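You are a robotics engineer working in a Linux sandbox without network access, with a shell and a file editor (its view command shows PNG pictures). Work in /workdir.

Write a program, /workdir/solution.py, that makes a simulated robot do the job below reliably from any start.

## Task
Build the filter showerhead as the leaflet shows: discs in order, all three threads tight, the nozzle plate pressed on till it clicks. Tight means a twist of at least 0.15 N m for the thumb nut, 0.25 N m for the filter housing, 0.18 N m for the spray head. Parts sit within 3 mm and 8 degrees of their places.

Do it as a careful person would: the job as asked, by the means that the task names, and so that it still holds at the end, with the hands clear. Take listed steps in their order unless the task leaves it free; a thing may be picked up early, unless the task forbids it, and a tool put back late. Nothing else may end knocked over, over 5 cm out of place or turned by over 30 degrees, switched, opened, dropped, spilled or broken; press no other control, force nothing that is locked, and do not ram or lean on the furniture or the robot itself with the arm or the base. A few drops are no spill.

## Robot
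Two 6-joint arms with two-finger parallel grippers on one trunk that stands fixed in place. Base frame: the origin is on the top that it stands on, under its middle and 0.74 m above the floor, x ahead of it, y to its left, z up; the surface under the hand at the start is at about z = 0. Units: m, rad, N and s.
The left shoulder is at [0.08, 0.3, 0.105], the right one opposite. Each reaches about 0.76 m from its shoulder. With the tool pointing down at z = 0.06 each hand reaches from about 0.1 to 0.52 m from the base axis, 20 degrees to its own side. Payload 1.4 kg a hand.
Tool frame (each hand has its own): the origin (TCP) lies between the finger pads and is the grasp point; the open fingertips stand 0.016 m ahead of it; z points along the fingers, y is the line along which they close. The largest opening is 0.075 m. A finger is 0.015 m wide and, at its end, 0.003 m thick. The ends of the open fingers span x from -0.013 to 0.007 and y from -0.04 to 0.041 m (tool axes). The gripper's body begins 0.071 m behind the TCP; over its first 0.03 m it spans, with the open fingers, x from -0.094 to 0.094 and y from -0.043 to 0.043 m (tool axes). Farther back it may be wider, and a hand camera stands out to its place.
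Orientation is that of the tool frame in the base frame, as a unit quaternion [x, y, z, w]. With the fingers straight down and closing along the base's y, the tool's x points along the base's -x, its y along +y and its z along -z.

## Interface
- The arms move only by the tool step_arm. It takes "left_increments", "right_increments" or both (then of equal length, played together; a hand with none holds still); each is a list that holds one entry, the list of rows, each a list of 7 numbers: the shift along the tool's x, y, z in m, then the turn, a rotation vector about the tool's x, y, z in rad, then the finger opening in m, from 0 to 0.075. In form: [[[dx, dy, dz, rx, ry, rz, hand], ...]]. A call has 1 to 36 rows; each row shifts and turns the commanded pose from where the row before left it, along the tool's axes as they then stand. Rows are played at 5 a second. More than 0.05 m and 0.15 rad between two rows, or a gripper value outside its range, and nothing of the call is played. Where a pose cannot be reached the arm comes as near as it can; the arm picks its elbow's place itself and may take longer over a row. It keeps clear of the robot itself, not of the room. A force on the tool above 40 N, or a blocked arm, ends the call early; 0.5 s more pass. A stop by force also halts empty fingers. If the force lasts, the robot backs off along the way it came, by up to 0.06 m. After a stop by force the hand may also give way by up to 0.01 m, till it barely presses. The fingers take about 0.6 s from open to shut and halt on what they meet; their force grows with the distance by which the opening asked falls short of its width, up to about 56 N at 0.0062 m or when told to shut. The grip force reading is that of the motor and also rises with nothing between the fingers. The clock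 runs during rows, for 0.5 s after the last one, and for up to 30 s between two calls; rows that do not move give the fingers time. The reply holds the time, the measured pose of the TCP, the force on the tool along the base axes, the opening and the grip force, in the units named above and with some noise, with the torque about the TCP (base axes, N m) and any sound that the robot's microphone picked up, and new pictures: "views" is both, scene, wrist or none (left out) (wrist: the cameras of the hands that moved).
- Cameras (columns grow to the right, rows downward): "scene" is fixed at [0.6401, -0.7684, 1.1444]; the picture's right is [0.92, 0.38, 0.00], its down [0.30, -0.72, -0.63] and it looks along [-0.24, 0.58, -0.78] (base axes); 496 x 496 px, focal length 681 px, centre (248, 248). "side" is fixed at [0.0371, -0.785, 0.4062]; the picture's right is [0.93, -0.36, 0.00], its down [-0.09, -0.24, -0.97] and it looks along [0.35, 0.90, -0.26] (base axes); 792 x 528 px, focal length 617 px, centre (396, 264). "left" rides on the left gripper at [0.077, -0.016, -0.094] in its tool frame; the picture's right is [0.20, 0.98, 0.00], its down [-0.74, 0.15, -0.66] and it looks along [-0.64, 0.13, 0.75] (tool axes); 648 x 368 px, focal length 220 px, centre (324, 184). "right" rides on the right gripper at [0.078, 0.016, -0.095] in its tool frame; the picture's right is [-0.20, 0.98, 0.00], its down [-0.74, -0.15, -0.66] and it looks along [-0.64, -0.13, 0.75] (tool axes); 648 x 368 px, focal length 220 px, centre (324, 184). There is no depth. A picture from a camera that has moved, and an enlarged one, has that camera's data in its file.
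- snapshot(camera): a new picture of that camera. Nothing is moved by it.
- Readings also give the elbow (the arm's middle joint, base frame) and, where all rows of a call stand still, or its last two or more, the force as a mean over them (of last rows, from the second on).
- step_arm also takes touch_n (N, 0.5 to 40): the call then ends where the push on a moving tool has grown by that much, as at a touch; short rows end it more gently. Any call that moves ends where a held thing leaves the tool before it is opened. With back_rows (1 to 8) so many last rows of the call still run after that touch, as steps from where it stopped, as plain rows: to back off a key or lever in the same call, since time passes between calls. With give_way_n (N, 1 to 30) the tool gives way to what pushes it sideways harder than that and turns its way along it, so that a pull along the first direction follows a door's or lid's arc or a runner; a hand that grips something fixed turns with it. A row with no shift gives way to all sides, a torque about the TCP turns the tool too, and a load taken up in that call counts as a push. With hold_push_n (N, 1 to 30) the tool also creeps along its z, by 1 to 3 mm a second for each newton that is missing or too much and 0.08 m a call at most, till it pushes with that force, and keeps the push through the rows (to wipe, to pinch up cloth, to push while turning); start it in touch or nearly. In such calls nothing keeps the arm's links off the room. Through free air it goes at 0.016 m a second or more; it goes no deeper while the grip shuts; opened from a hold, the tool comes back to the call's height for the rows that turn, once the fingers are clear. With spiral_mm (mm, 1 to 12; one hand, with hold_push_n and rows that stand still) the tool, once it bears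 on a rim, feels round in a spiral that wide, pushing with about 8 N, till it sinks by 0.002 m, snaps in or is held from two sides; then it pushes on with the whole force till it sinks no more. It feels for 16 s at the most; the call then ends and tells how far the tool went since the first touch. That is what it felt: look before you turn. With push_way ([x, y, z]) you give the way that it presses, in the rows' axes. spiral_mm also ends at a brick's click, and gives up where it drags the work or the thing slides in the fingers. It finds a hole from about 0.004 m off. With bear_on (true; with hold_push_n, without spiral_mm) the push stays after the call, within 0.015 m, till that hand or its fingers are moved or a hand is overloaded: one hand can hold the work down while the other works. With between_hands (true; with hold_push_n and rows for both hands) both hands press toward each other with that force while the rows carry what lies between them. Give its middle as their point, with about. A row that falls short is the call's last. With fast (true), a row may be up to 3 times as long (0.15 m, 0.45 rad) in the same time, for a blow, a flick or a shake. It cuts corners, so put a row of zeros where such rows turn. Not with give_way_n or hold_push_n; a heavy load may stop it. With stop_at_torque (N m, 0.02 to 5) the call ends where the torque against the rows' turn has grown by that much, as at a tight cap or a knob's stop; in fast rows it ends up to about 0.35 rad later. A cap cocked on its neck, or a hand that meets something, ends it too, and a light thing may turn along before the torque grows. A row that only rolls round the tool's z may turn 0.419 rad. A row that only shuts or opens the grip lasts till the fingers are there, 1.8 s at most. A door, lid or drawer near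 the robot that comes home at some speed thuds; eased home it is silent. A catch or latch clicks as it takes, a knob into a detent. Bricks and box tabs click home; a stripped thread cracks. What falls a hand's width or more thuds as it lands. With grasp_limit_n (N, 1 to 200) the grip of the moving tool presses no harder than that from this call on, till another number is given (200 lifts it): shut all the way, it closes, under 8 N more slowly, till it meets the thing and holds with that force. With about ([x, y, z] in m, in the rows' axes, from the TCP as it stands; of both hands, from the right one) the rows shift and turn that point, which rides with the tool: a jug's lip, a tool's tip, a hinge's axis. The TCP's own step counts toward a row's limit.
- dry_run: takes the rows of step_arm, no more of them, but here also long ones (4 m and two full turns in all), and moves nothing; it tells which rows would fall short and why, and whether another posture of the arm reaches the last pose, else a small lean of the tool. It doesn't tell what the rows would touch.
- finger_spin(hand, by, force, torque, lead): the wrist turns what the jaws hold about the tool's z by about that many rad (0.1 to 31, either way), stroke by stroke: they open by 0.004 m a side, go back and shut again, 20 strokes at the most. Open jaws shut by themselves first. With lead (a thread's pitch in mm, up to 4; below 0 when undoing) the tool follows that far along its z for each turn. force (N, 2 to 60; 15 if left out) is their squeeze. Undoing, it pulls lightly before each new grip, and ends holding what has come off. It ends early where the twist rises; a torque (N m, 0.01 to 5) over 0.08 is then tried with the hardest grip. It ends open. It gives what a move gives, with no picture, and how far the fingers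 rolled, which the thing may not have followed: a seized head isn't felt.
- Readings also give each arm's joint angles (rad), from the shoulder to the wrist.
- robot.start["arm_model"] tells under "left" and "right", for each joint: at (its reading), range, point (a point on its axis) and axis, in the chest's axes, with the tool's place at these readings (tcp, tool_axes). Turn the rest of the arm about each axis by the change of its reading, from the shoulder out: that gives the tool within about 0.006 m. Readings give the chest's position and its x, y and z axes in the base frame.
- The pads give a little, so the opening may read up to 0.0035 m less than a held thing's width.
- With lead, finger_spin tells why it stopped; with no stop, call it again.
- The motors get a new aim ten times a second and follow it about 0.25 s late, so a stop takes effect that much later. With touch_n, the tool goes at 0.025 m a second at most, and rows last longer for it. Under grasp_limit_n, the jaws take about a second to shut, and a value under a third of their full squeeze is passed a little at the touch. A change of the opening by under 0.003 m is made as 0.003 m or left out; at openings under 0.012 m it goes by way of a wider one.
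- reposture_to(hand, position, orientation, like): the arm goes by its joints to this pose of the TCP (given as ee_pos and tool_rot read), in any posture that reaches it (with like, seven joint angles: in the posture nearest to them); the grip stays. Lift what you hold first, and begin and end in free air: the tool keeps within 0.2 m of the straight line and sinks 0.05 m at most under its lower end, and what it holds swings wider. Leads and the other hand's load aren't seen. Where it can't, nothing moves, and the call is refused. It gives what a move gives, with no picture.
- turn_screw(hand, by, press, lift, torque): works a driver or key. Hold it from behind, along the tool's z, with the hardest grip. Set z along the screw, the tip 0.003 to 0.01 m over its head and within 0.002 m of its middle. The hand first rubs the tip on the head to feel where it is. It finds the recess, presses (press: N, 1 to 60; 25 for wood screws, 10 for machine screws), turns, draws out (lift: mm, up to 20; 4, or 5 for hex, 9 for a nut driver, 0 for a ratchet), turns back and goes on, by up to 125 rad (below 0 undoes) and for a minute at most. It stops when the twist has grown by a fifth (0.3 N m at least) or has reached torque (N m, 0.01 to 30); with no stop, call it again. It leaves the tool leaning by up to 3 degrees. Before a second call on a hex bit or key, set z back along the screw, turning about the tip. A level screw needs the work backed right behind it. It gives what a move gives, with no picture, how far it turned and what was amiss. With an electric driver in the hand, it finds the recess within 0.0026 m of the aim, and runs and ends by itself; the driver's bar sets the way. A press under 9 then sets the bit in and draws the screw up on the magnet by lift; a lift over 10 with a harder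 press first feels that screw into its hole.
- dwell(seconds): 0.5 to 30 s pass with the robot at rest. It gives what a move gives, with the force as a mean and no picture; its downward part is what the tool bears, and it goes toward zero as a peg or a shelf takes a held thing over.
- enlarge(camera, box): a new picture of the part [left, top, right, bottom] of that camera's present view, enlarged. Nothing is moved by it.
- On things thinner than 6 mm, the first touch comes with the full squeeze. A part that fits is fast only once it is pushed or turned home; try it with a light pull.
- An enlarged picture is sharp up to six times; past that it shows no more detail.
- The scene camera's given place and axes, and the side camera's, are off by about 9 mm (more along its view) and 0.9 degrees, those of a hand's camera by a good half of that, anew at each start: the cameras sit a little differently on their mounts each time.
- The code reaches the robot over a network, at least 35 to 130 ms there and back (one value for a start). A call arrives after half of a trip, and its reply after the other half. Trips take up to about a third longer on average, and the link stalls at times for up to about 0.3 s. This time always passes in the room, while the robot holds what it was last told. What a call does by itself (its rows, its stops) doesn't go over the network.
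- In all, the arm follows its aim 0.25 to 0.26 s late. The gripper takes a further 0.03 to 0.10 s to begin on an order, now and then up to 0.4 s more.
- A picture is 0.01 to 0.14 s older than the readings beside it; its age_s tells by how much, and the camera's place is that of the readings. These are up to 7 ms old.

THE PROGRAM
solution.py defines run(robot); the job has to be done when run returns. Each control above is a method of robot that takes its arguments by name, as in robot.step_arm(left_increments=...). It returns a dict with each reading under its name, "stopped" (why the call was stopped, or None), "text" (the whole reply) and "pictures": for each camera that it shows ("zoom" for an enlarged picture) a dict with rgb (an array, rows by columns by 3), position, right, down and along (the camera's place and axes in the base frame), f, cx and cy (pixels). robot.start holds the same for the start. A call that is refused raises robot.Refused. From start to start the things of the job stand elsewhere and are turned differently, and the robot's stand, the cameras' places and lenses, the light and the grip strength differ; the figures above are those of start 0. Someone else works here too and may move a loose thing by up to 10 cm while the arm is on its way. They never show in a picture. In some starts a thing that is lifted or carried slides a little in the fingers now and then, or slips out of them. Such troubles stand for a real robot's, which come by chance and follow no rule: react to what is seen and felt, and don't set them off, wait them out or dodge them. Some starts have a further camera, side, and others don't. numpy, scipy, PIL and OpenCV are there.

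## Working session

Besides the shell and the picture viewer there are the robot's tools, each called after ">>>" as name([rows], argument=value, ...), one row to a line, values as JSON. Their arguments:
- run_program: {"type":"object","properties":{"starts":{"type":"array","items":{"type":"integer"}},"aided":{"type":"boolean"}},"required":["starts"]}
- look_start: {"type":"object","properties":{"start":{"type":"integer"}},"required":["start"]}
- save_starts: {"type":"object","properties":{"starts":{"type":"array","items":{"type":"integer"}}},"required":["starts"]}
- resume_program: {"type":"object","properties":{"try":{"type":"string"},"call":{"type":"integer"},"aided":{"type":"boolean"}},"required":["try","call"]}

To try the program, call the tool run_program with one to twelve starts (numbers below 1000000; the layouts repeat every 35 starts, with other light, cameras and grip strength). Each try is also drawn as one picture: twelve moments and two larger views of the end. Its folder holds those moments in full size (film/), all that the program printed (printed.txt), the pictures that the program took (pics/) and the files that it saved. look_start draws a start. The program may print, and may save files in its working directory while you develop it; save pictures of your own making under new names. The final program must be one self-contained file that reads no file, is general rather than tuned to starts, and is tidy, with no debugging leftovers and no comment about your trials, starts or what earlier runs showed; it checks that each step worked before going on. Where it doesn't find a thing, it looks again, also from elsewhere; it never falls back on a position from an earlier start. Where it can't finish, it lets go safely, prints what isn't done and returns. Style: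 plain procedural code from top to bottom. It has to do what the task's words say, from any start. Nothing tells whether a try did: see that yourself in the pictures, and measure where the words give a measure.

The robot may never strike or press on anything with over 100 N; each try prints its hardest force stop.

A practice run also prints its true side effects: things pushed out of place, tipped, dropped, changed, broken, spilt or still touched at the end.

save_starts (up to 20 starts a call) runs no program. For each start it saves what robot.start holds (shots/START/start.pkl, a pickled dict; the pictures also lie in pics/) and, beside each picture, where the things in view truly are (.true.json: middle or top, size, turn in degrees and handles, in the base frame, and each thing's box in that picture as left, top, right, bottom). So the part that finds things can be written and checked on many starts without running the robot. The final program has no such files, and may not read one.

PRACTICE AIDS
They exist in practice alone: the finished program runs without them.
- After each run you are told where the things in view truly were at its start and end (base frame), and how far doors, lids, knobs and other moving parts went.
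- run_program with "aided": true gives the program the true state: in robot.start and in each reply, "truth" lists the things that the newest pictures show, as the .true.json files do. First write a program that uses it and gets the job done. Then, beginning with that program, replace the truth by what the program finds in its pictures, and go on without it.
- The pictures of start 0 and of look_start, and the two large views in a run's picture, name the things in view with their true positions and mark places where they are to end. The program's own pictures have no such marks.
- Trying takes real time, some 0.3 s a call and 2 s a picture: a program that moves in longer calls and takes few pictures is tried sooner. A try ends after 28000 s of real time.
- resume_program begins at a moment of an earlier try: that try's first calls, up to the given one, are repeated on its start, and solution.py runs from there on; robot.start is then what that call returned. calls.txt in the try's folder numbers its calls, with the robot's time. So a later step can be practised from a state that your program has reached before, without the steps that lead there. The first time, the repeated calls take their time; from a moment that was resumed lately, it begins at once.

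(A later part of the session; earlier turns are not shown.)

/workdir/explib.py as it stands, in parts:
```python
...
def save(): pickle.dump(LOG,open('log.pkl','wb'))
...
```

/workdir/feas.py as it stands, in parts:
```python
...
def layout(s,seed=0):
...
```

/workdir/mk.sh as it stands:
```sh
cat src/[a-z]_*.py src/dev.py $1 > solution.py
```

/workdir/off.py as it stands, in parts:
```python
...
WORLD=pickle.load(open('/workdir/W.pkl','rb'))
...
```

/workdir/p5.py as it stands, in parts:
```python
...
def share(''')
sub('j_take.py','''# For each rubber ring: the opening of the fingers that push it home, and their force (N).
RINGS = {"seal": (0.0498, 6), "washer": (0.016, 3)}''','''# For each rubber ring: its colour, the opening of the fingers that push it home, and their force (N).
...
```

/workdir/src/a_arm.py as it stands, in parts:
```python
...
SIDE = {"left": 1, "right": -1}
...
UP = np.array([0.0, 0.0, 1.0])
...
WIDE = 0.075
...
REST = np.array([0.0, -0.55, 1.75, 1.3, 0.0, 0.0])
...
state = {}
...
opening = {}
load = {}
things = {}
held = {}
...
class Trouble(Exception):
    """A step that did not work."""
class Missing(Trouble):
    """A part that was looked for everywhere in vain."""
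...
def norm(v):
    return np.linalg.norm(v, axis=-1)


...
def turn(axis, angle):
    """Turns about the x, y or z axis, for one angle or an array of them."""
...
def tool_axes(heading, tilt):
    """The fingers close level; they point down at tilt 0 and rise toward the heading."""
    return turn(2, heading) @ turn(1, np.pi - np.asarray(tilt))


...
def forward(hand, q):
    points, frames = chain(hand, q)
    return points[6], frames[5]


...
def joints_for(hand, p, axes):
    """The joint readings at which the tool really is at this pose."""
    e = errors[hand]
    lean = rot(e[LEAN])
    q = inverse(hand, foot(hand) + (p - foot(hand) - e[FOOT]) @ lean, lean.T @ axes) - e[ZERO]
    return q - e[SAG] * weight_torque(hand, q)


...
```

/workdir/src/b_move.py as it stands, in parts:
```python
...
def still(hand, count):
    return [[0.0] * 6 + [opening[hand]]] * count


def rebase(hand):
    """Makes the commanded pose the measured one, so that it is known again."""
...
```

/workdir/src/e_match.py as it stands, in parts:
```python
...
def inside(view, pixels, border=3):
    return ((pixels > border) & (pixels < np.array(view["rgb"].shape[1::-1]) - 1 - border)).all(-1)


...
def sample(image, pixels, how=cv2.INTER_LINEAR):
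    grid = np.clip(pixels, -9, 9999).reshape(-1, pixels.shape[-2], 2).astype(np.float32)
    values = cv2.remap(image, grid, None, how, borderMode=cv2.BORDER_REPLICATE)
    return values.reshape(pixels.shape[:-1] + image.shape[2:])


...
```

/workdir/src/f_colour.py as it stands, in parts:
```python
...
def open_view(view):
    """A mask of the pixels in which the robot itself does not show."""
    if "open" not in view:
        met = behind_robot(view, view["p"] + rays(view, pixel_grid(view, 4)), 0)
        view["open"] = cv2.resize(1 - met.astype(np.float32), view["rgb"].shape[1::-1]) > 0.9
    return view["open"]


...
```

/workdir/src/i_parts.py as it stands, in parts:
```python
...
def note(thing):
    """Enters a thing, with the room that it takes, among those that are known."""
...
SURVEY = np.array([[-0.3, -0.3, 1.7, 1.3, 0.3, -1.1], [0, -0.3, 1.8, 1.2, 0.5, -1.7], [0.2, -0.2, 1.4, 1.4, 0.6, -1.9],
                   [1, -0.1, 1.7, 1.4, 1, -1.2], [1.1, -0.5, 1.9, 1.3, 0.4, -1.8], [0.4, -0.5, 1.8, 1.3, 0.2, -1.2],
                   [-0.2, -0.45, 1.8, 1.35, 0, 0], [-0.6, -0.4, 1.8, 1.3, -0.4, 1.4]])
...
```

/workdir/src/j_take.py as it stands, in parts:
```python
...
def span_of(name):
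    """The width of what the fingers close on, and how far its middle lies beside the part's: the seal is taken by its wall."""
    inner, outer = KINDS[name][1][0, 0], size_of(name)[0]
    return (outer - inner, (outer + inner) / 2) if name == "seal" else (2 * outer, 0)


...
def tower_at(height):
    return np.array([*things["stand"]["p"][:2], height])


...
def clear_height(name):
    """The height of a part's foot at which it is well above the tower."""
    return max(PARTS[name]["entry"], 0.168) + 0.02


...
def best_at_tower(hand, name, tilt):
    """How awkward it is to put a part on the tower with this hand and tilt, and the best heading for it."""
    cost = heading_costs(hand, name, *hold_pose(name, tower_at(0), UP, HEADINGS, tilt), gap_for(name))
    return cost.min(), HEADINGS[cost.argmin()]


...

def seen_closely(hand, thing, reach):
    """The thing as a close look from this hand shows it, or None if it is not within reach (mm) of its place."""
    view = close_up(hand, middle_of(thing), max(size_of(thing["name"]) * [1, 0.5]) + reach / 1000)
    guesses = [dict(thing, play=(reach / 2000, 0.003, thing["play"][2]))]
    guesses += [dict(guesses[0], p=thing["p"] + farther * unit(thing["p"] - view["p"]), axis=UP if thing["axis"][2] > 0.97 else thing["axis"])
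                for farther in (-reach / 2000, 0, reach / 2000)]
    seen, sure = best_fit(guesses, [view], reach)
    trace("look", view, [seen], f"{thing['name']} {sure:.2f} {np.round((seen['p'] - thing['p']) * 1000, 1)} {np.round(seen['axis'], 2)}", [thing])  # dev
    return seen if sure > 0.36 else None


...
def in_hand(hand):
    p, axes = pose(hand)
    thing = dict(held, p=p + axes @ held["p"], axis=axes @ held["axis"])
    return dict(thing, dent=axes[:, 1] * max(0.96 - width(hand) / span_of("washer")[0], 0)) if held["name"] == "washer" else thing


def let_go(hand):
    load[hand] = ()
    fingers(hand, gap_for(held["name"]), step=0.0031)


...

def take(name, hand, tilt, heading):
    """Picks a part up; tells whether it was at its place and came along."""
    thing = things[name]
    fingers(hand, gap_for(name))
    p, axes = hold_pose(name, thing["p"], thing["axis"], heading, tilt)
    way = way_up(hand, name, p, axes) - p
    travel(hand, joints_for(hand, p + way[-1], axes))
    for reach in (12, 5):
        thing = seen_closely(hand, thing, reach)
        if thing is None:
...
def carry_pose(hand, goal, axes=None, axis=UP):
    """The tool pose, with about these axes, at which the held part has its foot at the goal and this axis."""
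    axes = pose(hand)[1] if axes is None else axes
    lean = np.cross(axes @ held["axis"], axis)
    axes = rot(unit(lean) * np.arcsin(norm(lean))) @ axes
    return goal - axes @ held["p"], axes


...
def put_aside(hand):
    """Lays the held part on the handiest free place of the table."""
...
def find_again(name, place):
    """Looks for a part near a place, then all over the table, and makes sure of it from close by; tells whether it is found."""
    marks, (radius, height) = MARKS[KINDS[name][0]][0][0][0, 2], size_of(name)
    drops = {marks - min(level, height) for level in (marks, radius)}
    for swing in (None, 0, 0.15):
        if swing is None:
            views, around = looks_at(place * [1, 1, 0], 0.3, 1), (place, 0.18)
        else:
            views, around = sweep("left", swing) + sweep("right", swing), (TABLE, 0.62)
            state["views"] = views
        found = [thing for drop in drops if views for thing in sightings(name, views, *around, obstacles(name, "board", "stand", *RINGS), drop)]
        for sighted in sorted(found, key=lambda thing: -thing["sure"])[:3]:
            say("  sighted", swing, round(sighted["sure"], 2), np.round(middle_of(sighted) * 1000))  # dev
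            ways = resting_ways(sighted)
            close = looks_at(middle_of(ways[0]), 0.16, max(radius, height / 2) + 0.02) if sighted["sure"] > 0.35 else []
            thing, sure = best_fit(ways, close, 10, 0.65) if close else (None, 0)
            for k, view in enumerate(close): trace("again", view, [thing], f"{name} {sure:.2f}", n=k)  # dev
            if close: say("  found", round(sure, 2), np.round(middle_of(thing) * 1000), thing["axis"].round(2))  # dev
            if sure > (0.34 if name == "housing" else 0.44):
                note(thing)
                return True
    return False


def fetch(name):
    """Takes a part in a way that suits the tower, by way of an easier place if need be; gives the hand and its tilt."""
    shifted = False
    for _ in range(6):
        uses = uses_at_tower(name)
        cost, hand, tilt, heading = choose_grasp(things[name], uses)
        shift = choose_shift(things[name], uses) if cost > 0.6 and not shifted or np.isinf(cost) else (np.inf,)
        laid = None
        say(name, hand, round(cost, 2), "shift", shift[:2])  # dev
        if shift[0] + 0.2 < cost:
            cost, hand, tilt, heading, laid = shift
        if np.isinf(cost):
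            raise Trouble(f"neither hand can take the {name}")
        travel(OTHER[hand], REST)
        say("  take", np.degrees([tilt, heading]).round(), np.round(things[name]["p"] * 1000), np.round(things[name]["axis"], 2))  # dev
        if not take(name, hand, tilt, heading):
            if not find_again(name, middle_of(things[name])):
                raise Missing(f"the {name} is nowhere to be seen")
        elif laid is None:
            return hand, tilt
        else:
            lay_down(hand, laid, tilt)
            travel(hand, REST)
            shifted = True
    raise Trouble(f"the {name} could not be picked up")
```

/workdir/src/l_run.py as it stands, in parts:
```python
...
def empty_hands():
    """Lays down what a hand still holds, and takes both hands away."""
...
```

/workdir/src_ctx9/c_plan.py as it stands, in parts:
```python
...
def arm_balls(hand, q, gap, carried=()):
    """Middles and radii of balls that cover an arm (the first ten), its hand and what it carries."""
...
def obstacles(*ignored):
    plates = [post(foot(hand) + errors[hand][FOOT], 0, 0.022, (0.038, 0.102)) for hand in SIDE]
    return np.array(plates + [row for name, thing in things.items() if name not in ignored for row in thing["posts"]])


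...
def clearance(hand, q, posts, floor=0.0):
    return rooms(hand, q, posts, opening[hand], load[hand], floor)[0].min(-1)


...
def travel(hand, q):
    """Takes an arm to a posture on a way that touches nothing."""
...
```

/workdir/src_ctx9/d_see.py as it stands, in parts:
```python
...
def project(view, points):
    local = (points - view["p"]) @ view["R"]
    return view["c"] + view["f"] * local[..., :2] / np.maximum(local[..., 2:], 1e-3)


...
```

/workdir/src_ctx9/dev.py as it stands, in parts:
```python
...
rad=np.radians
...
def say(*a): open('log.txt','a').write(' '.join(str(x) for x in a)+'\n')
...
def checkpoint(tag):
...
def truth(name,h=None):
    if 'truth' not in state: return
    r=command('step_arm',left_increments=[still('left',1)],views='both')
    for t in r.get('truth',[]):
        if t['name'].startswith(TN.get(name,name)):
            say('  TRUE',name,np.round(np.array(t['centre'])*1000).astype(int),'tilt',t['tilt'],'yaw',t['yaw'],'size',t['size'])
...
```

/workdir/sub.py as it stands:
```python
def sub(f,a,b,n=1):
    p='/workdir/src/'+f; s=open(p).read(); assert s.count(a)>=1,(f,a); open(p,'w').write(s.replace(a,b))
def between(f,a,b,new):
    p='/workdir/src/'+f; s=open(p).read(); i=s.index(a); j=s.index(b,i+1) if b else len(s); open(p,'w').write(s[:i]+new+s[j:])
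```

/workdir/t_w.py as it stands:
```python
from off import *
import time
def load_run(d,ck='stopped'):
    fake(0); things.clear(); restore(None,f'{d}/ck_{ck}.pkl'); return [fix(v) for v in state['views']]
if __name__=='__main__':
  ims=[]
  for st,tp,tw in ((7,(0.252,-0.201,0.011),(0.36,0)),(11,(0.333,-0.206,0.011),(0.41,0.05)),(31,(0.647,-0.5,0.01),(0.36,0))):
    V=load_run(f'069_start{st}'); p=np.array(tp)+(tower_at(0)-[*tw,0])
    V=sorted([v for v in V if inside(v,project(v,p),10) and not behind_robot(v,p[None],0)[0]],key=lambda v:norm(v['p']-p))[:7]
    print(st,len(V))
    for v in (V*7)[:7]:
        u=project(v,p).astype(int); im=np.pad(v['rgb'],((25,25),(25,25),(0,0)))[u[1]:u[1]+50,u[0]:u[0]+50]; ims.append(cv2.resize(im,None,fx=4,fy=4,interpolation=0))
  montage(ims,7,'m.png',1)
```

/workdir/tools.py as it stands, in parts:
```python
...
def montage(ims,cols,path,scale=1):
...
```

```bash
cd /workdir; cat > ed.py <<'E'
from sub import *
sub('j_take.py','def seen_closely(hand, thing, reach):','def seen_closely(hand, thing, reach, least):')
sub('j_take.py','return seen if sure > 0.36 else None','return seen if sure > least else None')
sub('j_take.py','''def take(name, hand, tilt, heading):
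    """Picks a part up; tells whether it was at its place and came along."""''','''def take(name, hand, tilt, heading, least):
    """Picks a part up if its outline fits at least so well at its place; tells whether it came along."""''')
sub('j_take.py','seen_closely(hand, thing, reach)\n','seen_closely(hand, thing, reach, least)\n')
sub('j_take.py','''    for _ in range(6):
        uses =''','''    for count in range(6):
        uses =''')
sub('j_take.py','take(name, hand, tilt, heading):\n            if','take(name, hand, tilt, heading, max((0.38 if name == "housing" else 0.44) - 0.04 * count, 0.3)):\n            if')
sub('j_take.py','''            state["views"] = views
''','')
E
python3 ed.py
cat > x2.py <<'E'
# dev: emulated slips
_send=send
def send(hand,rows,**o):
    k=state.get('drop_in')
    if k is None or not len(load[hand]): return _send(hand,rows,**o)
    if k>=len(rows): state['drop_in']=k-len(rows); return _send(hand,rows,**o)
    state['drop_in']=None; w=min(WIDE,round(span_of(held['name'])[0]+0.004,4)); opening[hand]=w
    _send(hand,rows[:k]+[r[:6]+[w] for r in rows[k:k+3]]+still(hand,2),grasp_limit_n=200) if k==0 else (_send(hand,rows[:k]+[r[:6]+[w] for r in rows[k:k+3]]+still(hand,2)))
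    for h in SIDE: rebase(h)
    say('NOTE dropped at',np.round(in_hand(hand)['p']*1000)); held['gone']=True
    raise Trouble('test drop')
E
cat > e55.py <<'E'
def recover(name):
    for hand in SIDE:
        if len(load[hand]): note(dict(things[name], p=in_hand(hand)["p"] * [1, 1, 0]))
    empty_hands(); truth(name)
    if not find_again(name,things[name]['p']): raise Missing('not found')
def carry(name):
    hand,tilt=fetch(name); heading=best_at_tower(hand,name,tilt)[1]
    p,axes=carry_pose(hand,tower_at(0),tool_axes(heading,tilt))
    travel(hand,joints_for(hand,p+clear_height(name)*UP,axes)); return hand
def assemble():
    rs=np.random.RandomState(int(abs(things['housing']['p'][0])*1e6))
    for name in LIST:
        state['drop_in']=int(rs.choice([4,5,6,12,18,24]))
        try:
            for k in range(4):
                try:
                    hand=carry(name)
                    if state['drop_in'] is not None: state['drop_in']=0; send(hand,still(hand,3))
                    truth(name); put_aside(hand); travel(hand,REST); truth(name); break
                except Missing: raise
                except Trouble as t:
                    say('TROUBLE',t)
                    if 'neither' in str(t): raise
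                    recover(name)
        except Trouble as t:
            say('TROUBLE FINAL',t); print(name,t)
            for h in SIDE:
                if len(load[h]): let_go(h)
        checkpoint(name+str(state['n']))
LIST=['flow limiter','spray head','thumb nut','washer','first mesh','nozzle plate','flow limiter','spray head','seal','copper disc']
E
sh mk.sh "x2.py e55.py"; python3 -c "import solution"
```

```text
(no output)
```

>>> run_program(starts=[9,10,14,15], aided=true)

```text
start 9: the program ran to its end; ended at 1730 s after 964 calls; force stops 0; side effects: none; picture: runs/071_start9/film.png
truly, at the start (base frame, m): housing seal middle [0.346, -0.119, 0.02], turned -89.0 degrees; mesh screen middle [0.34, 0.195, 0.004], turned -154.0 degrees; copper filter disc middle [0.394, 0.28, 0.007], turned -85.0 degrees; calcium filter disc middle [0.191, 0.094, 0.007], turned -14.0 degrees; carbon filter disc middle [0.565, -0.053, 0.007], turned 65.0 degrees; clay filter disc middle [0.498, 0.024, 0.007], turned 22.0 degrees; zeolite filter disc middle [0.495, 0.127, 0.007], turned -103.0 degrees; mesh screen middle [0.51, 0.264, 0.004], turned 172.0 degrees; flow limiter middle [0.426, -0.112, 0.01], turned 20.0 degrees; rubber washer middle [0.34, -0.18, 0.02], turned -90.0 degrees; thumb nut middle [0.276, 0.426, 0.007], turned -47.0 degrees; filter housing middle [0.289, -0.296, 0.029], turned -145.0 degrees; spray head middle [0.284, 0.009, 0.031], turned 107.0 degrees; nozzle plate middle [0.538, -0.238, 0.007], turned 52.0 degrees; leaflet middle [0.685, 0.299, 0.133], turned -86.0 degrees; masking tape middle [0.73, -0.51, 0.013], turned -95.0 degrees
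truly, at the end (base frame, m): housing seal middle [0.216, 0.262, 0.003], turned -21.0 degrees; mesh screen middle [0.34, 0.195, 0.004], turned -154.0 degrees; copper filter disc middle [0.515, 0.337, 0.007], turned 57.0 degrees; calcium filter disc middle [0.17, 0.071, 0.007], turned -15.0 degrees; carbon filter disc middle [0.565, -0.053, 0.007], turned 65.0 degrees; clay filter disc middle [0.498, 0.024, 0.007], turned 22.0 degrees; zeolite filter disc middle [0.495, 0.127, 0.007], turned -103.0 degrees; mesh screen middle [0.413, 0.358, 0.004], turned -43.0 degrees; flow limiter middle [0.252, 0.358, 0.006], turned -1.0 degrees; rubber washer middle [0.254, 0.16, 0.003], turned 24.0 degrees; thumb nut middle [0.195, -0.186, 0.007], turned 139.0 degrees; filter housing middle [0.289, -0.296, 0.029], turned -145.0 degrees; spray head middle [0.204, 0.103, 0.036], turned -43.0 degrees; nozzle plate middle [0.253, -0.143, 0.007], turned 52.0 degrees
spray head not found
spray head the spray head is nowhere to be seen

start 10: the program ran to its end; ended at 1988 s after 982 calls; force stops 1, the hardest at 42 N; side effects: none; picture: runs/071_start10/film.png
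truly, at the start (base frame, m): housing seal middle [0.124, -0.004, 0.02], turned -135.0 degrees; mesh screen middle [0.393, 0.046, 0.004], turned -169.0 degrees; copper filter disc middle [0.545, 0.311, 0.007], turned -61.0 degrees; calcium filter disc middle [0.381, 0.14, 0.007], turned 137.0 degrees; carbon filter disc middle [0.311, 0.348, 0.007], turned -86.0 degrees; clay filter disc middle [0.276, 0.18, 0.007], turned 57.0 degrees; zeolite filter disc middle [0.245, 0.305, 0.007], turned 122.0 degrees; mesh screen middle [0.629, 0.184, 0.004], turned -158.0 degrees; flow limiter middle [0.183, 0.203, 0.01], turned -71.0 degrees; rubber washer middle [0.078, -0.049, 0.02], turned -135.0 degrees; thumb nut middle [0.437, 0.165, 0.007], turned -60.0 degrees; filter housing middle [0.298, -0.256, 0.029], turned 57.0 degrees; spray head middle [0.297, -0.091, 0.031], turned -119.0 degrees; nozzle plate middle [0.112, 0.153, 0.007], turned 135.0 degrees; leaflet middle [0.669, 0.012, 0.133], turned -135.0 degrees; masking tape middle [0.12, -0.559, 0.013], turned -140.0 degrees
truly, at the end (base frame, m): housing seal middle [0.41, 0.342, 0.003], turned -158.0 degrees; mesh screen middle [0.393, 0.046, 0.004], turned -169.0 degrees; copper filter disc middle [0.392, -0.056, 0.007], turned -114.0 degrees; calcium filter disc middle [0.381, 0.14, 0.007], turned 137.0 degrees; carbon filter disc middle [0.311, 0.348, 0.007], turned -86.0 degrees; clay filter disc middle [0.276, 0.18, 0.007], turned 57.0 degrees; zeolite filter disc middle [0.245, 0.305, 0.007], turned 122.0 degrees; mesh screen middle [0.625, 0.185, 0.004], turned -158.0 degrees; flow limiter middle [0.428, 0.261, 0.006], turned 91.0 degrees; rubber washer middle [0.486, 0.361, 0.003], turned -154.0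 degrees; thumb nut middle [0.394, -0.348, 0.007], turned 151.0 degrees; filter housing middle [0.298, -0.256, 0.029], turned 57.0 degrees; spray head middle [0.213, -0.009, 0.031], turned -150.0 degrees; nozzle plate middle [0.497, -0.255, 0.007], turned 16.0 degrees; masking tape middle [0.12, -0.559, 0.013], turned -140.0 degrees
spray head not found
first mesh the right arm was stopped on its way
spray head the spray head is nowhere to be seen

start 14: the program ran to its end; ended at 1757 s after 898 calls; force stops 0; side effects: none; picture: runs/071_start14/film.png
truly, at the start (base frame, m): housing seal middle [0.29, -0.165, 0.02], turned -90.0 degrees; mesh screen middle [0.368, -0.132, 0.004], turned -132.0 degrees; copper filter disc middle [0.274, 0.214, 0.007], turned 71.0 degrees; calcium filter disc middle [0.263, -0.05, 0.007], turned 98.0 degrees; carbon filter disc middle [0.336, 0.399, 0.007], turned -124.0 degrees; clay filter disc middle [0.195, 0.368, 0.007], turned -157.0 degrees; zeolite filter disc middle [0.445, 0.186, 0.007], turned 177.0 degrees; mesh screen middle [0.4, 0.306, 0.004], turned -34.0 degrees; flow limiter middle [0.527, -0.029, 0.01], turned -22.0 degrees; rubber washer middle [0.303, -0.231, 0.016], turned -89.0 degrees; thumb nut middle [0.37, 0.216, 0.007], turned 33.0 degrees; filter housing middle [0.595, -0.367, 0.029], turned -82.0 degrees; spray head middle [0.238, 0.04, 0.031], turned 164.0 degrees; nozzle plate middle [0.457, -0.195, 0.007], turned 102.0 degrees; leaflet middle [0.659, 0.27, 0.133], turned -91.0 degrees; masking tape middle [0.68, -0.56, 0.013], turned -95.0 degrees
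truly, at the end (base frame, m): housing seal middle [0.448, 0.333, 0.003], turned 62.0 degrees; copper filter disc middle [0.27, 0.333, 0.007], turned -118.0 degrees; calcium filter disc middle [0.257, -0.059, 0.007], turned 97.0 degrees; carbon filter disc middle [0.332, 0.406, 0.007], turned -115.0 degrees; clay filter disc middle [0.195, 0.368, 0.007], turned -157.0 degrees; zeolite filter disc middle [0.445, 0.186, 0.007], turned 177.0 degrees; mesh screen middle [0.423, 0.377, 0.021], turned -74.0 degrees; flow limiter middle [0.547, 0.324, 0.007], turned -100.0 degrees; rubber washer middle [0.362, 0.002, 0.179], turned -49.0 degrees; thumb nut middle [0.36, 0.0, 0.17], turned 109.0 degrees; filter housing middle [0.595, -0.367, 0.029], turned -82.0 degrees; spray head middle [0.176, 0.148, 0.024], turned -125.0 degrees; nozzle plate middle [0.193, 0.058, 0.007], turned -126.0 degrees; leaflet middle [0.66, 0.27, 0.133], turned -91.0 degrees
thumb nut there is no place to lay the thumb nut down
washer neither hand can take the washer
first mesh not found
flow limiter not found
spray head not found

start 15: the program ran to its end; ended at 2226 s after 1041 calls; force stops 0; side effects: none; picture: runs/071_start15/film.png
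truly, at the start (base frame, m): housing seal middle [0.34, -0.115, 0.02], turned -90.0 degrees; mesh screen middle [0.219, 0.156, 0.004], turned -144.0 degrees; copper filter disc middle [0.512, 0.359, 0.007], turned 34.0 degrees; calcium filter disc middle [0.254, 0.237, 0.007], turned 141.0 degrees; carbon filter disc middle [0.349, 0.166, 0.007], turned -123.0 degrees; clay filter disc middle [0.453, 0.176, 0.007], turned 174.0 degrees; zeolite filter disc middle [0.54, 0.057, 0.007], turned 126.0 degrees; mesh screen middle [0.274, 0.073, 0.004], turned -34.0 degrees; flow limiter middle [0.46, -0.172, 0.01], turned -115.0 degrees; rubber washer middle [0.34, -0.182, 0.019], turned -94.0 degrees; thumb nut middle [0.483, 0.247, 0.007], turned -67.0 degrees; filter housing middle [0.481, -0.367, 0.029], turned -103.0 degrees; spray head middle [0.517, -0.057, 0.031], turned 151.0 degrees; nozzle plate middle [0.302, -0.031, 0.007], turned -41.0 degrees; leaflet middle [0.709, 0.274, 0.133], turned -90.0 degrees; masking tape middle [0.73, -0.51, 0.013], turned -95.0 degrees
truly, at the end (base frame, m): housing seal middle [0.336, -0.134, 0.019], turned -73.0 degrees; mesh screen middle [0.219, 0.156, 0.004], turned -144.0 degrees; copper filter disc middle [0.193, -0.15, 0.007], turned -91.0 degrees; calcium filter disc middle [0.254, 0.237, 0.007], turned 141.0 degrees; carbon filter disc middle [0.349, 0.166, 0.007], turned -123.0 degrees; clay filter disc middle [0.453, 0.176, 0.007], turned 174.0 degrees; zeolite filter disc middle [0.541, 0.056, 0.007], turned 126.0 degrees; mesh screen middle [0.194, 0.039, 0.004], turned 31.0 degrees; flow limiter middle [0.251, -0.365, 0.006], turned 120.0 degrees; rubber washer middle [0.41, 0.051, 0.077], turned 137.0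 degrees; thumb nut middle [0.505, 0.04, 0.013], turned -74.0 degrees; filter housing middle [0.481, -0.367, 0.029], turned -103.0 degrees; spray head middle [0.038, 0.112, 0.024], turned -28.0 degrees; nozzle plate middle [0.349, -0.051, 0.011], turned -27.0 degrees
spray head not found
thumb nut neither hand can take the thumb nut
washer not found
nozzle plate not found
spray head the spray head is nowhere to be seen
seal the seal is nowhere to be seen
```

```bash
cd /workdir; cat > dr.py <<'E'
import sys,re,glob
for d in sorted(glob.glob(f'runs/{sys.argv[1]}_start*')):
    if sys.argv[2:] and d.split('start')[1] not in sys.argv[2:]: continue
    print('##',d); out=''
    for l in open(d+'/log.txt'):
        l=l.strip(); nums=re.findall(r'-?\d+\.?\d*',l)
        if l.startswith('NOTE dropped'): out+=f' drop@z{nums[2][:-1]}'
        elif l.startswith('TRUE'):
            if 'mesh' not in l or not out.endswith('°') or nums[3]!='0': out+=f' T({nums[0]},{nums[1]},{nums[2]}){nums[3]}°'
        elif l.startswith('sighted'): out+=' s'+('n' if 'None' in l else 'F')+l.split()[2]
        elif l.startswith('found'): out+=f'>{nums[0]}'+(f'/z{nums[-1]}' if float(nums[0])>0.4 else '')
        elif l.startswith('take'): out+=f' take{nums[0][:-1]}'
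        elif l.startswith('STOP'): out+=' STOP'+('slip' if 'left the tool' in l else l[:70])
        elif l.startswith('TROUBLE') and 'test drop' not in l and 'slipped' not in l: out+=' !'+l[8:36]
        elif l.startswith('== check'): print(l[14:l.index(' call')],out); out=''
E
python3 dr.py 071
```

```text
## runs/071_start10
survey  STOPSTOP 26 stopped in row 9 (right hand): the arm was blocked; the comman
flow limiter156  take42 drop@z74 T(149,213,7)90° sn0.82>0.71/z0. take-100 take74 T(291,65,226)2° T(426,360,6)90°
spray head293  take50 drop@z76 T(213,-9,31)180° sn0.65>0.18 sn0.61>0.14 sn0.55>0.2 sF0.48>0.14 sF0.48>0.08 sF0.41>0.12 sF0.51>0.08 sF0.5>0.13 sF0.45>0.15 !FINAL not found
thumb nut362  take38 drop@z74 T(433,166,7)0° sn1.21>0.79/z1. take38 T(291,61,191)0° STOPSTOP 356 stopped in row 1 (right hand): the force on the tool passed i T(394,-348,7)0°
washer420  take46 drop@z198 T(188,46,3)180° sn1.25>0.8/z1. take42 T(287,62,224)179° T(486,361,3)180°
first mesh485  take42 drop@z67 T(393,46,4)0° sn0.81>0.36 sn0.32 sn0.29 STOPSTOP 474 stopped in row 7 (right hand): the arm was blocked; the comma STOPSTOP 478 stopped in row 4 (right hand): the arm was blocked; the comma STOPSTOP 482 stopped in row 3 (right hand): the arm was blocked; the comma !FINAL the right arm was stop
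nozzle plate627  take42 drop@z77 T(111,151,7)0° sn1.13>0.88/z1. take38 sn1.18>0.91/z1. take34 sn1.21>0.92/z1. take38 T(291,63,269)0° T(497,-255,7)0°
flow limiter693  take74 drop@z97 T(458,380,7)90° sn0.8>0.75/z-0.01 take90 T(291,65,226)2° T(428,261,6)90°
spray head819  take50 sn0.66>0.11 sn0.56>0.05 sn0.51>0.21 STOPSTOP 741 stopped in row 8 (right hand): the arm was blocked; the comma sF0.53>0.15 sF0.45>0.11 sF0.43>0.15 sF0.52>0.22 sF0.49>0.14 sF0.47>0.13 !FINAL the spray head is nowh
seal884  take48 drop@z95 T(79,-46,11)180° sn1.27>0.45/z1. take45 T(290,60,191)180° T(410,342,3)180°
copper disc982  take38 drop@z193 T(436,-90,7)0° sn0.21 sn0.21 sn0.2 STOPSTOP 934 stopped in row 9 (right hand): the arm was blocked; the comma sF0.97>0.8/z1. take42 T(286,64,193)1° T(392,-56,7)0°
## runs/071_start14
survey 
flow limiter123  take42 drop@z73 T(470,-6,10)180° sn0.68>0.84/z1. take42 T(360,-1,224)180° T(188,-106,10)180°
spray head190  take50 drop@z75 T(237,41,31)0° sn1.09>0.67/z1. take50 T(359,-3,243)2° T(195,175,31)0°
thumb nut273  take38 drop@z229 T(37,-45,13)90° sn0.24 sn0.22 sn0.18 sF0.56>0.64/z-0.05 take66 T(360,0,193)179° !there is no place to lay the !FINAL there is no place to l
washer309  take42 drop@z228 T(362,2,179)0° sn0.95>0.3 sn0.75>0.47/z0.11 !neither hand can take the wa !FINAL neither hand can take 
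first mesh429  take42 drop@z311 T(368,-132,4)0° T(424,372,21)90° sn0.38>0.22 sn0.29 sn0.24 sF0.56>0.32 sF0.39>0.24 sF0.21 sF0.52>0.32 sF0.4>0.25 sF0.24 !FINAL not found
nozzle plate489  take42 drop@z76 T(456,-195,7)0° sn1.29>0.91/z1. take42 T(363,0,264)1° T(193,58,7)0°
flow limiter595  take42 drop@z215 T(365,3,187)119° sn0.55>0.25 sn0.46>0.26 sn0.18 sF0.29 sF0.28 sF0.26 sF0.26 sF0.26 sF0.25 !FINAL not found
spray head734  take50 drop@z73 T(176,148,24)73° sn0.6>0.17 sn0.48>0.14 sn0.46>0.1 sF0.59>0.12 sF0.53>0.17 sF0.52>0.18 sF0.68>0.13 sF0.57>0.13 sF0.54>0.16 !FINAL not found
seal799  take48 drop@z98 T(288,-163,20)0° sn1.3>0.71/z1. take45 T(361,-2,192)0° T(448,333,3)0°
copper disc898  take38 drop@z362 T(522,290,7)180° sn0.17 sn0.17 sn0.17 sF0.92>0.85/z1. take38 T(360,1,191)179° T(270,333,7)180°
## runs/071_start15
survey 
flow limiter171  take42 drop@z62 T(429,-151,7)90° sn0.99>0.67/z-0. take-50 sn0.68>0.73/z0. take-60 take82 T(409,52,224)1° T(191,-144,6)90°
spray head315  take50 drop@z214 T(38,112,24)73° sn0.66>0.17 sn0.51>0.13 sn0.5>0.14 sF0.65>0.18 sF0.5>0.14 sF0.49>0.19 sF0.61>0.19 sF0.56>0.12 sF0.5>0.17 !FINAL not found
thumb nut346  take38 drop@z247 T(505,40,13)90° sn0.57>0.57/z-0. !neither hand can take the th !FINAL neither hand can take 
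washer477  take42 drop@z222 T(410,51,77)0° sn0.72>0.17 sn0.72>0.26 sn0.71>0.33 sF0.53>0.29 sF0.52>0.13 sF0.51 sF0.55 sF0.52>0.25 sF0.49>0.21 !FINAL not found
first mesh542  take42 drop@z237 T(219,156,4)0° sn1.26>0.7/z1. take42 T(219,156,4)0°
nozzle plate670  take42 drop@z253 T(349,-51,11)170° sn0.88>0.32 sn0.35 sn0.32 sF0.89>0.33 sF0.55>0.24 sF0.54>0.21 sF0.83>0.32 sF0.56>0.22 sF0.49>0.25 !FINAL not found
flow limiter736  take82 drop@z84 T(191,-174,7)90° sn0.79>0.67/z0. take82 T(408,52,223)1° T(251,-365,6)90°
spray head858  take60 sn0.73>0.16 sn0.7>0.15 sn0.57>0.16 sF0.69>0.18 sF0.47>0.14 sF0.46>0.17 sF0.64>0.16 sF0.54>0.11 sF0.48>0.13 !FINAL the spray head is nowh
seal975  take48 sn1.3>0.4 sn0.36>0.19 sn0.35>0.16 sF1.07>0.43/z0.96 sF0.38>0.16 sF0.38>0.18 sF1.11>0.42/z0.96 sF0.35>0.15 sF0.3 !FINAL the seal is nowhere to
copper disc1041  take38 drop@z241 T(509,176,7)0° sn1.18>0.84/z1. take38 T(407,52,192)1° T(193,-150,7)0°
## runs/071_start9
survey 
flow limiter149  take42 drop@z72 T(406,-91,7)90° sn0.84>0.74/z-0.01 take-70 take90 T(410,47,226)1° T(192,358,6)90°
spray head288  take50 drop@z77 T(213,122,39)152° sn0.57>0.13 sn0.45>0.18 sn0.45>0.16 sF0.52>0.16 sF0.48>0.13 sF0.46>0.17 sF0.6>0.14 sF0.51>0.09 sF0.48>0.16 !FINAL not found
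thumb nut352  take38 drop@z76 T(275,426,7)0° sn1.09>0.77/z1. take38 T(411,49,191)1° T(195,-186,7)0°
washer463  take42 drop@z91 T(295,-128,8)147° sn1.13>0.66/z0.84 take10 take42 T(412,49,227)180° T(254,160,3)180°
first mesh530  take42 drop@z73 T(340,195,4)0° sn1.22>0.73/z1. take42 T(340,195,4)0°
nozzle plate633  take30 drop@z72 T(538,-240,7)0° sn1.29>0.93/z1. take40 take42 T(414,49,271)0° T(253,-143,7)0°
flow limiter698  take74 drop@z84 T(193,358,7)90° sn0.77>0.68/z0. take82 T(412,49,225)2° T(252,358,6)90°
spray head822  take50 sn0.7>0.1 sn0.54>0.05 sn0.52>0.03 sF0.54>0.15 sF0.49>0.15 sF0.48>0.13 sF0.59>0.18 sF0.47>0.14 sF0.44>0.13 !FINAL the spray head is nowh
seal899  take48 drop@z93 T(340,-117,20)0° sn1.26>0.72/z1. take48 T(414,51,189)0° T(216,262,3)0°
copper disc964  take38 drop@z75 T(391,279,7)0° sn1.19>0.81/z1. take38 T(410,51,191)1° T(515,337,7)0°
```

```bash
cd /workdir; for x in "14 limiter595 head734" "15 limiter171 head315" "10 limiter156 head293" "9 limiter149 head288"; do set -- $x; awk "/checkpoint flow $2/{f=1} /checkpoint spray $3/{f=0} f" runs/071_start$1/log.txt | grep "TRUE\|sighted" | cut -c1-44 | tr -s ' ' | tr '\n' ';'; echo; done; cat > t.py <<'E'
from feas import *
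layout(10,0)
for q in SURVEY:
    m,r=arm_balls('left',q,WIDE); k=(m[3:,2]-r[3:]).argmin()+3
    print(q,forward('left',q)[0].round(2),'low',m[k].round(2),(m[k,2]-r[k]).round(3))
S=[]
for s in range(35):
    layout(s,0); S.append(tuple(tower_at(0)[:2].round(2).tolist()))
    c=[min(clearance(h,q*[SIDE[h],1,1,1,SIDE[h],SIDE[h]],obstacles()) for q in SURVEY) for h in SIDE]
    if min(c)<0.03: print(s,np.round(c,3))
print(sorted(set(S)))
E
python3 t.py
```

```text
 TRUE spray head [176 148 24] tilt 73 yaw ; sighted None 0.6 [171. 136. -2.]; sighted None 0.48 [210. 161. -2.]; sighted None 0.46 [151. 70. 31.]; sighted 0 0.59 [437. 380. -2.]; sighted 0 0.53 [567. 85. -2.]; sighted 0 0.52 [166. 132. -2.]; sighted 0.15 0.68 [222. 88. 31.]; sighted 0.15 0.57 [438. 378. -3.]; sighted 0.15 0.54 [270. -78. 31.];
 TRUE spray head [ 38 112 24] tilt 73 yaw ; sighted None 0.66 [416. 57. 29.]; sighted None 0.51 [308. 2. -2.]; sighted None 0.5 [386. 53. 62.]; sighted 0 0.65 [418. 57. 29.]; sighted 0 0.5 [622. 91. -2.]; sighted 0 0.49 [ 67. 130. 31.]; sighted 0.15 0.61 [418. 57. 28.]; sighted 0.15 0.56 [610. 460. -2.]; sighted 0.15 0.5 [ 71. 146. 30.];
 TRUE spray head [213 -9 31] tilt 180 yaw; sighted None 0.65 [356. 29. -2.]; sighted None 0.61 [251. 38. 62.]; sighted None 0.55 [285. 71. 29.]; sighted 0 0.48 [452. -71. -2.]; sighted 0 0.48 [126. 188. 31.]; sighted 0 0.41 [-33. 41. -2.]; sighted 0.15 0.51 [124. 194. 30.]; sighted 0.15 0.5 [456. -75. -2.]; sighted 0.15 0.45 [-29. 41. -2.];
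 TRUE spray head [213 122 39] tilt 152 yaw; sighted None 0.57 [322. 177. -2.]; sighted None 0.45 [422. 60. 29.]; sighted None 0.45 [ 307. -103. 39.]; sighted 0 0.52 [614. 103. -2.]; sighted 0 0.48 [603. 201. -2.]; sighted 0 0.46 [589. 146. -2.]; sighted 0.15 0.6 [ 524. -241. -2.]; sighted 0.15 0.51 [ 503. -254. 31.]; sighted 0.15 0.48 [610. 103. -2.];
[-0.3 -0.3  1.7  1.3  0.3 -1.1] [0.27 0.14 0.25] low [0.26 0.17 0.22] 0.216
[ 0.  -0.3  1.8  1.2  0.5 -1.7] [0.33 0.18 0.26] low [0.28 0.28 0.23] 0.218
[ 0.2 -0.2  1.4  1.4  0.6 -1.9] [0.36 0.23 0.35] low [0.28 0.3  0.31] 0.3
[ 1.  -0.1  1.7  1.4  1.  -1.2] [0.33 0.42 0.29] low [0.24 0.47 0.23] 0.212
[ 1.1 -0.5  1.9  1.3  0.4 -1.8] [0.25 0.45 0.25] low [0.14 0.43 0.23] 0.22
[ 0.4 -0.5  1.8  1.3  0.2 -1.2] [0.29 0.32 0.26] low [0.26 0.32 0.23] 0.222
[-0.2  -0.45  1.8   1.35  0.    0.  ] [0.25 0.26 0.22] low [0.24 0.22 0.21] 0.204
[-0.6 -0.4  1.8  1.3 -0.4  1.4] [0.31 0.26 0.26] low [0.28 0.26 0.23] 0.222
[(0.26, 0.2), (0.29, 0.06), (0.3, 0.2), (0.31, -0.05), (0.32, 0.1), (0.35, 0.07), (0.36, -0.0), (0.36, 0.07), (0.37, 0.09), (0.39, -0.05), (0.39, 0.1), (0.4, -0.05), (0.4, 0.03), (0.4, 0.05), (0.41, -0.05), (0.41, 0.05), (0.43, -0.06), (0.43, 0.13)]
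```

```bash
cd /workdir; sed -n 19,31p runs/071_start10/calls.txt | cut -c1-120; sed -n 466,483p runs/071_start10/calls.txt | cut -c1-60 | tr '\n' ';'; python3 - <<'E'
from PIL import Image
import glob
f=sorted(glob.glob('/workdir/shots/10/pics/*scene.png')+glob.glob('/workdir/shots/10/pics/*side.png'))
P=sorted(glob.glob('/workdir/runs/071_start10/pics/*right.png'))[:6]; print(P)
ims=[Image.open(x).convert('RGB') for x in f+P[3:5]]
W=sum(int(i.width*300/i.height) for i in ims); m=Image.new('RGB',(W,300)); x=0
for i in ims: j=i.resize((int(i.width*300/i.height),300)); m.paste(j,(x,0)); x+=j.width
m.save('/workdir/m.png')
E
```

```text
19 35.3 s step_arm
20 38.5 s step_arm
21 38.6 s snapshot
22 41.5 s step_arm
23 41.6 s snapshot
24 43.6 s step_arm
25 43.7 s snapshot
26 46.4 s step_arm
27 47.2 s reposture_to
28 48.0 s reposture_to
29 48.9 s reposture_to
30 50.1 s step_arm
31 50.3 s snapshot
466 966.8 s snapshot;467 971.5 s step_arm;468 974.5 s step_arm;469 974.6 s snapshot;470 977.5 s step_arm;471 977.6 s snapshot;472 979.6 s step_arm;473 979.8 s snapshot;474 981.8 s step_arm;475 982.6 s reposture_to;476 983.4 s reposture_to;477 984.3 s reposture_to;478 985.6 s step_arm;479 986.5 s reposture_to;480 987.3 s reposture_to;481 988.1 s reposture_to;482 989.2 s step_arm;483 990.0 s reposture_to;['/workdir/runs/071_start10/pics/000_right.png', '/workdir/runs/071_start10/pics/026_right.png', '/workdir/runs/071_start10/pics/029_right.png', '/workdir/runs/071_start10/pics/031_right.png', '/workdir/runs/071_start10/pics/038_right.png', '/workdir/runs/071_start10/pics/041_right.png']
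```

View /workdir/m.png

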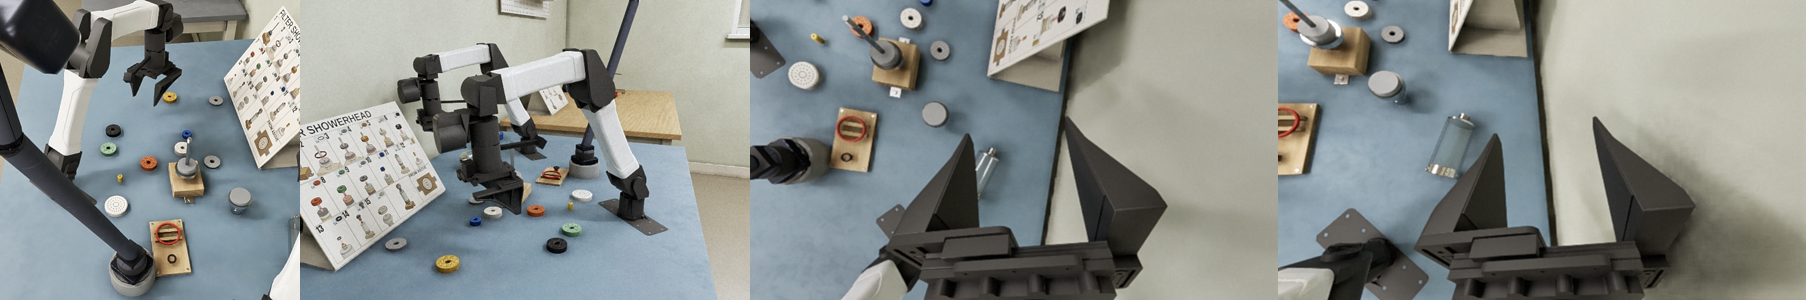

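```bash
cd /workdir; cat > t.py <<'E'
from t_w import *
ims=[]
for d in ('071_start10','069_start3','071_start9','054_start6'):
    V=load_run(d,'survey'); L=things['leaflet']; A=turn(2,L['yaw'])
    x,y=np.meshgrid(np.arange(-0.7,1.1,0.003),np.arange(0.3,-0.9,-0.003)); P=L['p']+np.stack([x,y,0*x],-1)@A.T
    acc=np.zeros(P.shape); w=np.zeros(x.shape)
    for v in V:
        u=project(v,P); ok=sample(open_view(v).astype(np.float32),u)*inside(v,u)*(((P-v['p'])@v['R'][:,2])>0.02)/norm(P-v['p'])**4
        acc+=sample(v['rgb'],u)*ok[...,None]; w+=ok
    im=(acc/(w[...,None]+1e-6)).astype(np.uint8)
    for yy in (0,0.1,0.2): im[int((0.3-yy)/0.003),::4]=(255,0,0)
    ims.append(im); print(d,L['p'].round(3),np.degrees(L['yaw']).round(),np.degrees(things['board']['yaw']).round(),np.degrees(things['stand']['yaw']).round())
montage(ims,2,'m.png',1)
out=[]
for s in range(35):
    T=WORLD[s]; sl=next(t for t in T if t['name']=='housing seal'); L=[t for t in T if t['name']=='leaflet']
    n=turn(2,rad(sl['yaw']))@[0,1,0]; c=np.array(sl['centre'])
    out.append(f"{s}:{sl['yaw']:.0f} {c@n:.2f}"+(f"+{(L[0]['centre']-c)@n:.2f}" if L else ''))
print(' '.join(out))
E
python3 t.py
```

```text
071_start10 [0.65  0.012 0.   ] 230.0 225.0 39.0
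069_start3 [0.785 0.113 0.   ] 233.0 224.0 45.0
071_start9 [0.677 0.297 0.   ] 277.0 269.0 93.0
054_start6 [ 0.672 -0.004  0.   ] 233.0 224.0 45.0
0:-85 0.31+0.42 1:-90 0.24+0.35 2:-90 0.34+0.33 3:-135 0.14 4:-90 0.34+0.34 5:-90 0.29+0.35 6:-131 0.16+0.37 7:-90 0.29+0.37 8:-135 0.13+0.34 9:-89 0.34+0.35 10:-135 0.09+0.37 11:-90 0.34+0.37 12:-90 0.34+0.32 13:-93 0.36+0.33 14:-90 0.29+0.37 15:-90 0.34+0.37 16:-135 0.19+0.36 17:-90 0.34+0.37 18:-90 0.29+0.36 19:-89 0.33+0.37 20:-90 0.34+0.36 21:-90 0.29+0.36 22:-90 0.29+0.37 23:-89 0.33+0.35 24:-90 0.19+0.31 25:-135 0.14+0.33 26:-134 0.14+0.38 27:-86 0.33+0.39 28:-135 0.19+0.35 29:-135 0.09+0.36 30:-135 0.09+0.36 31:-90 0.29+0.35 32:-91 0.30+0.36 33:-88 0.24+0.34 34:-90 0.29+0.33
```

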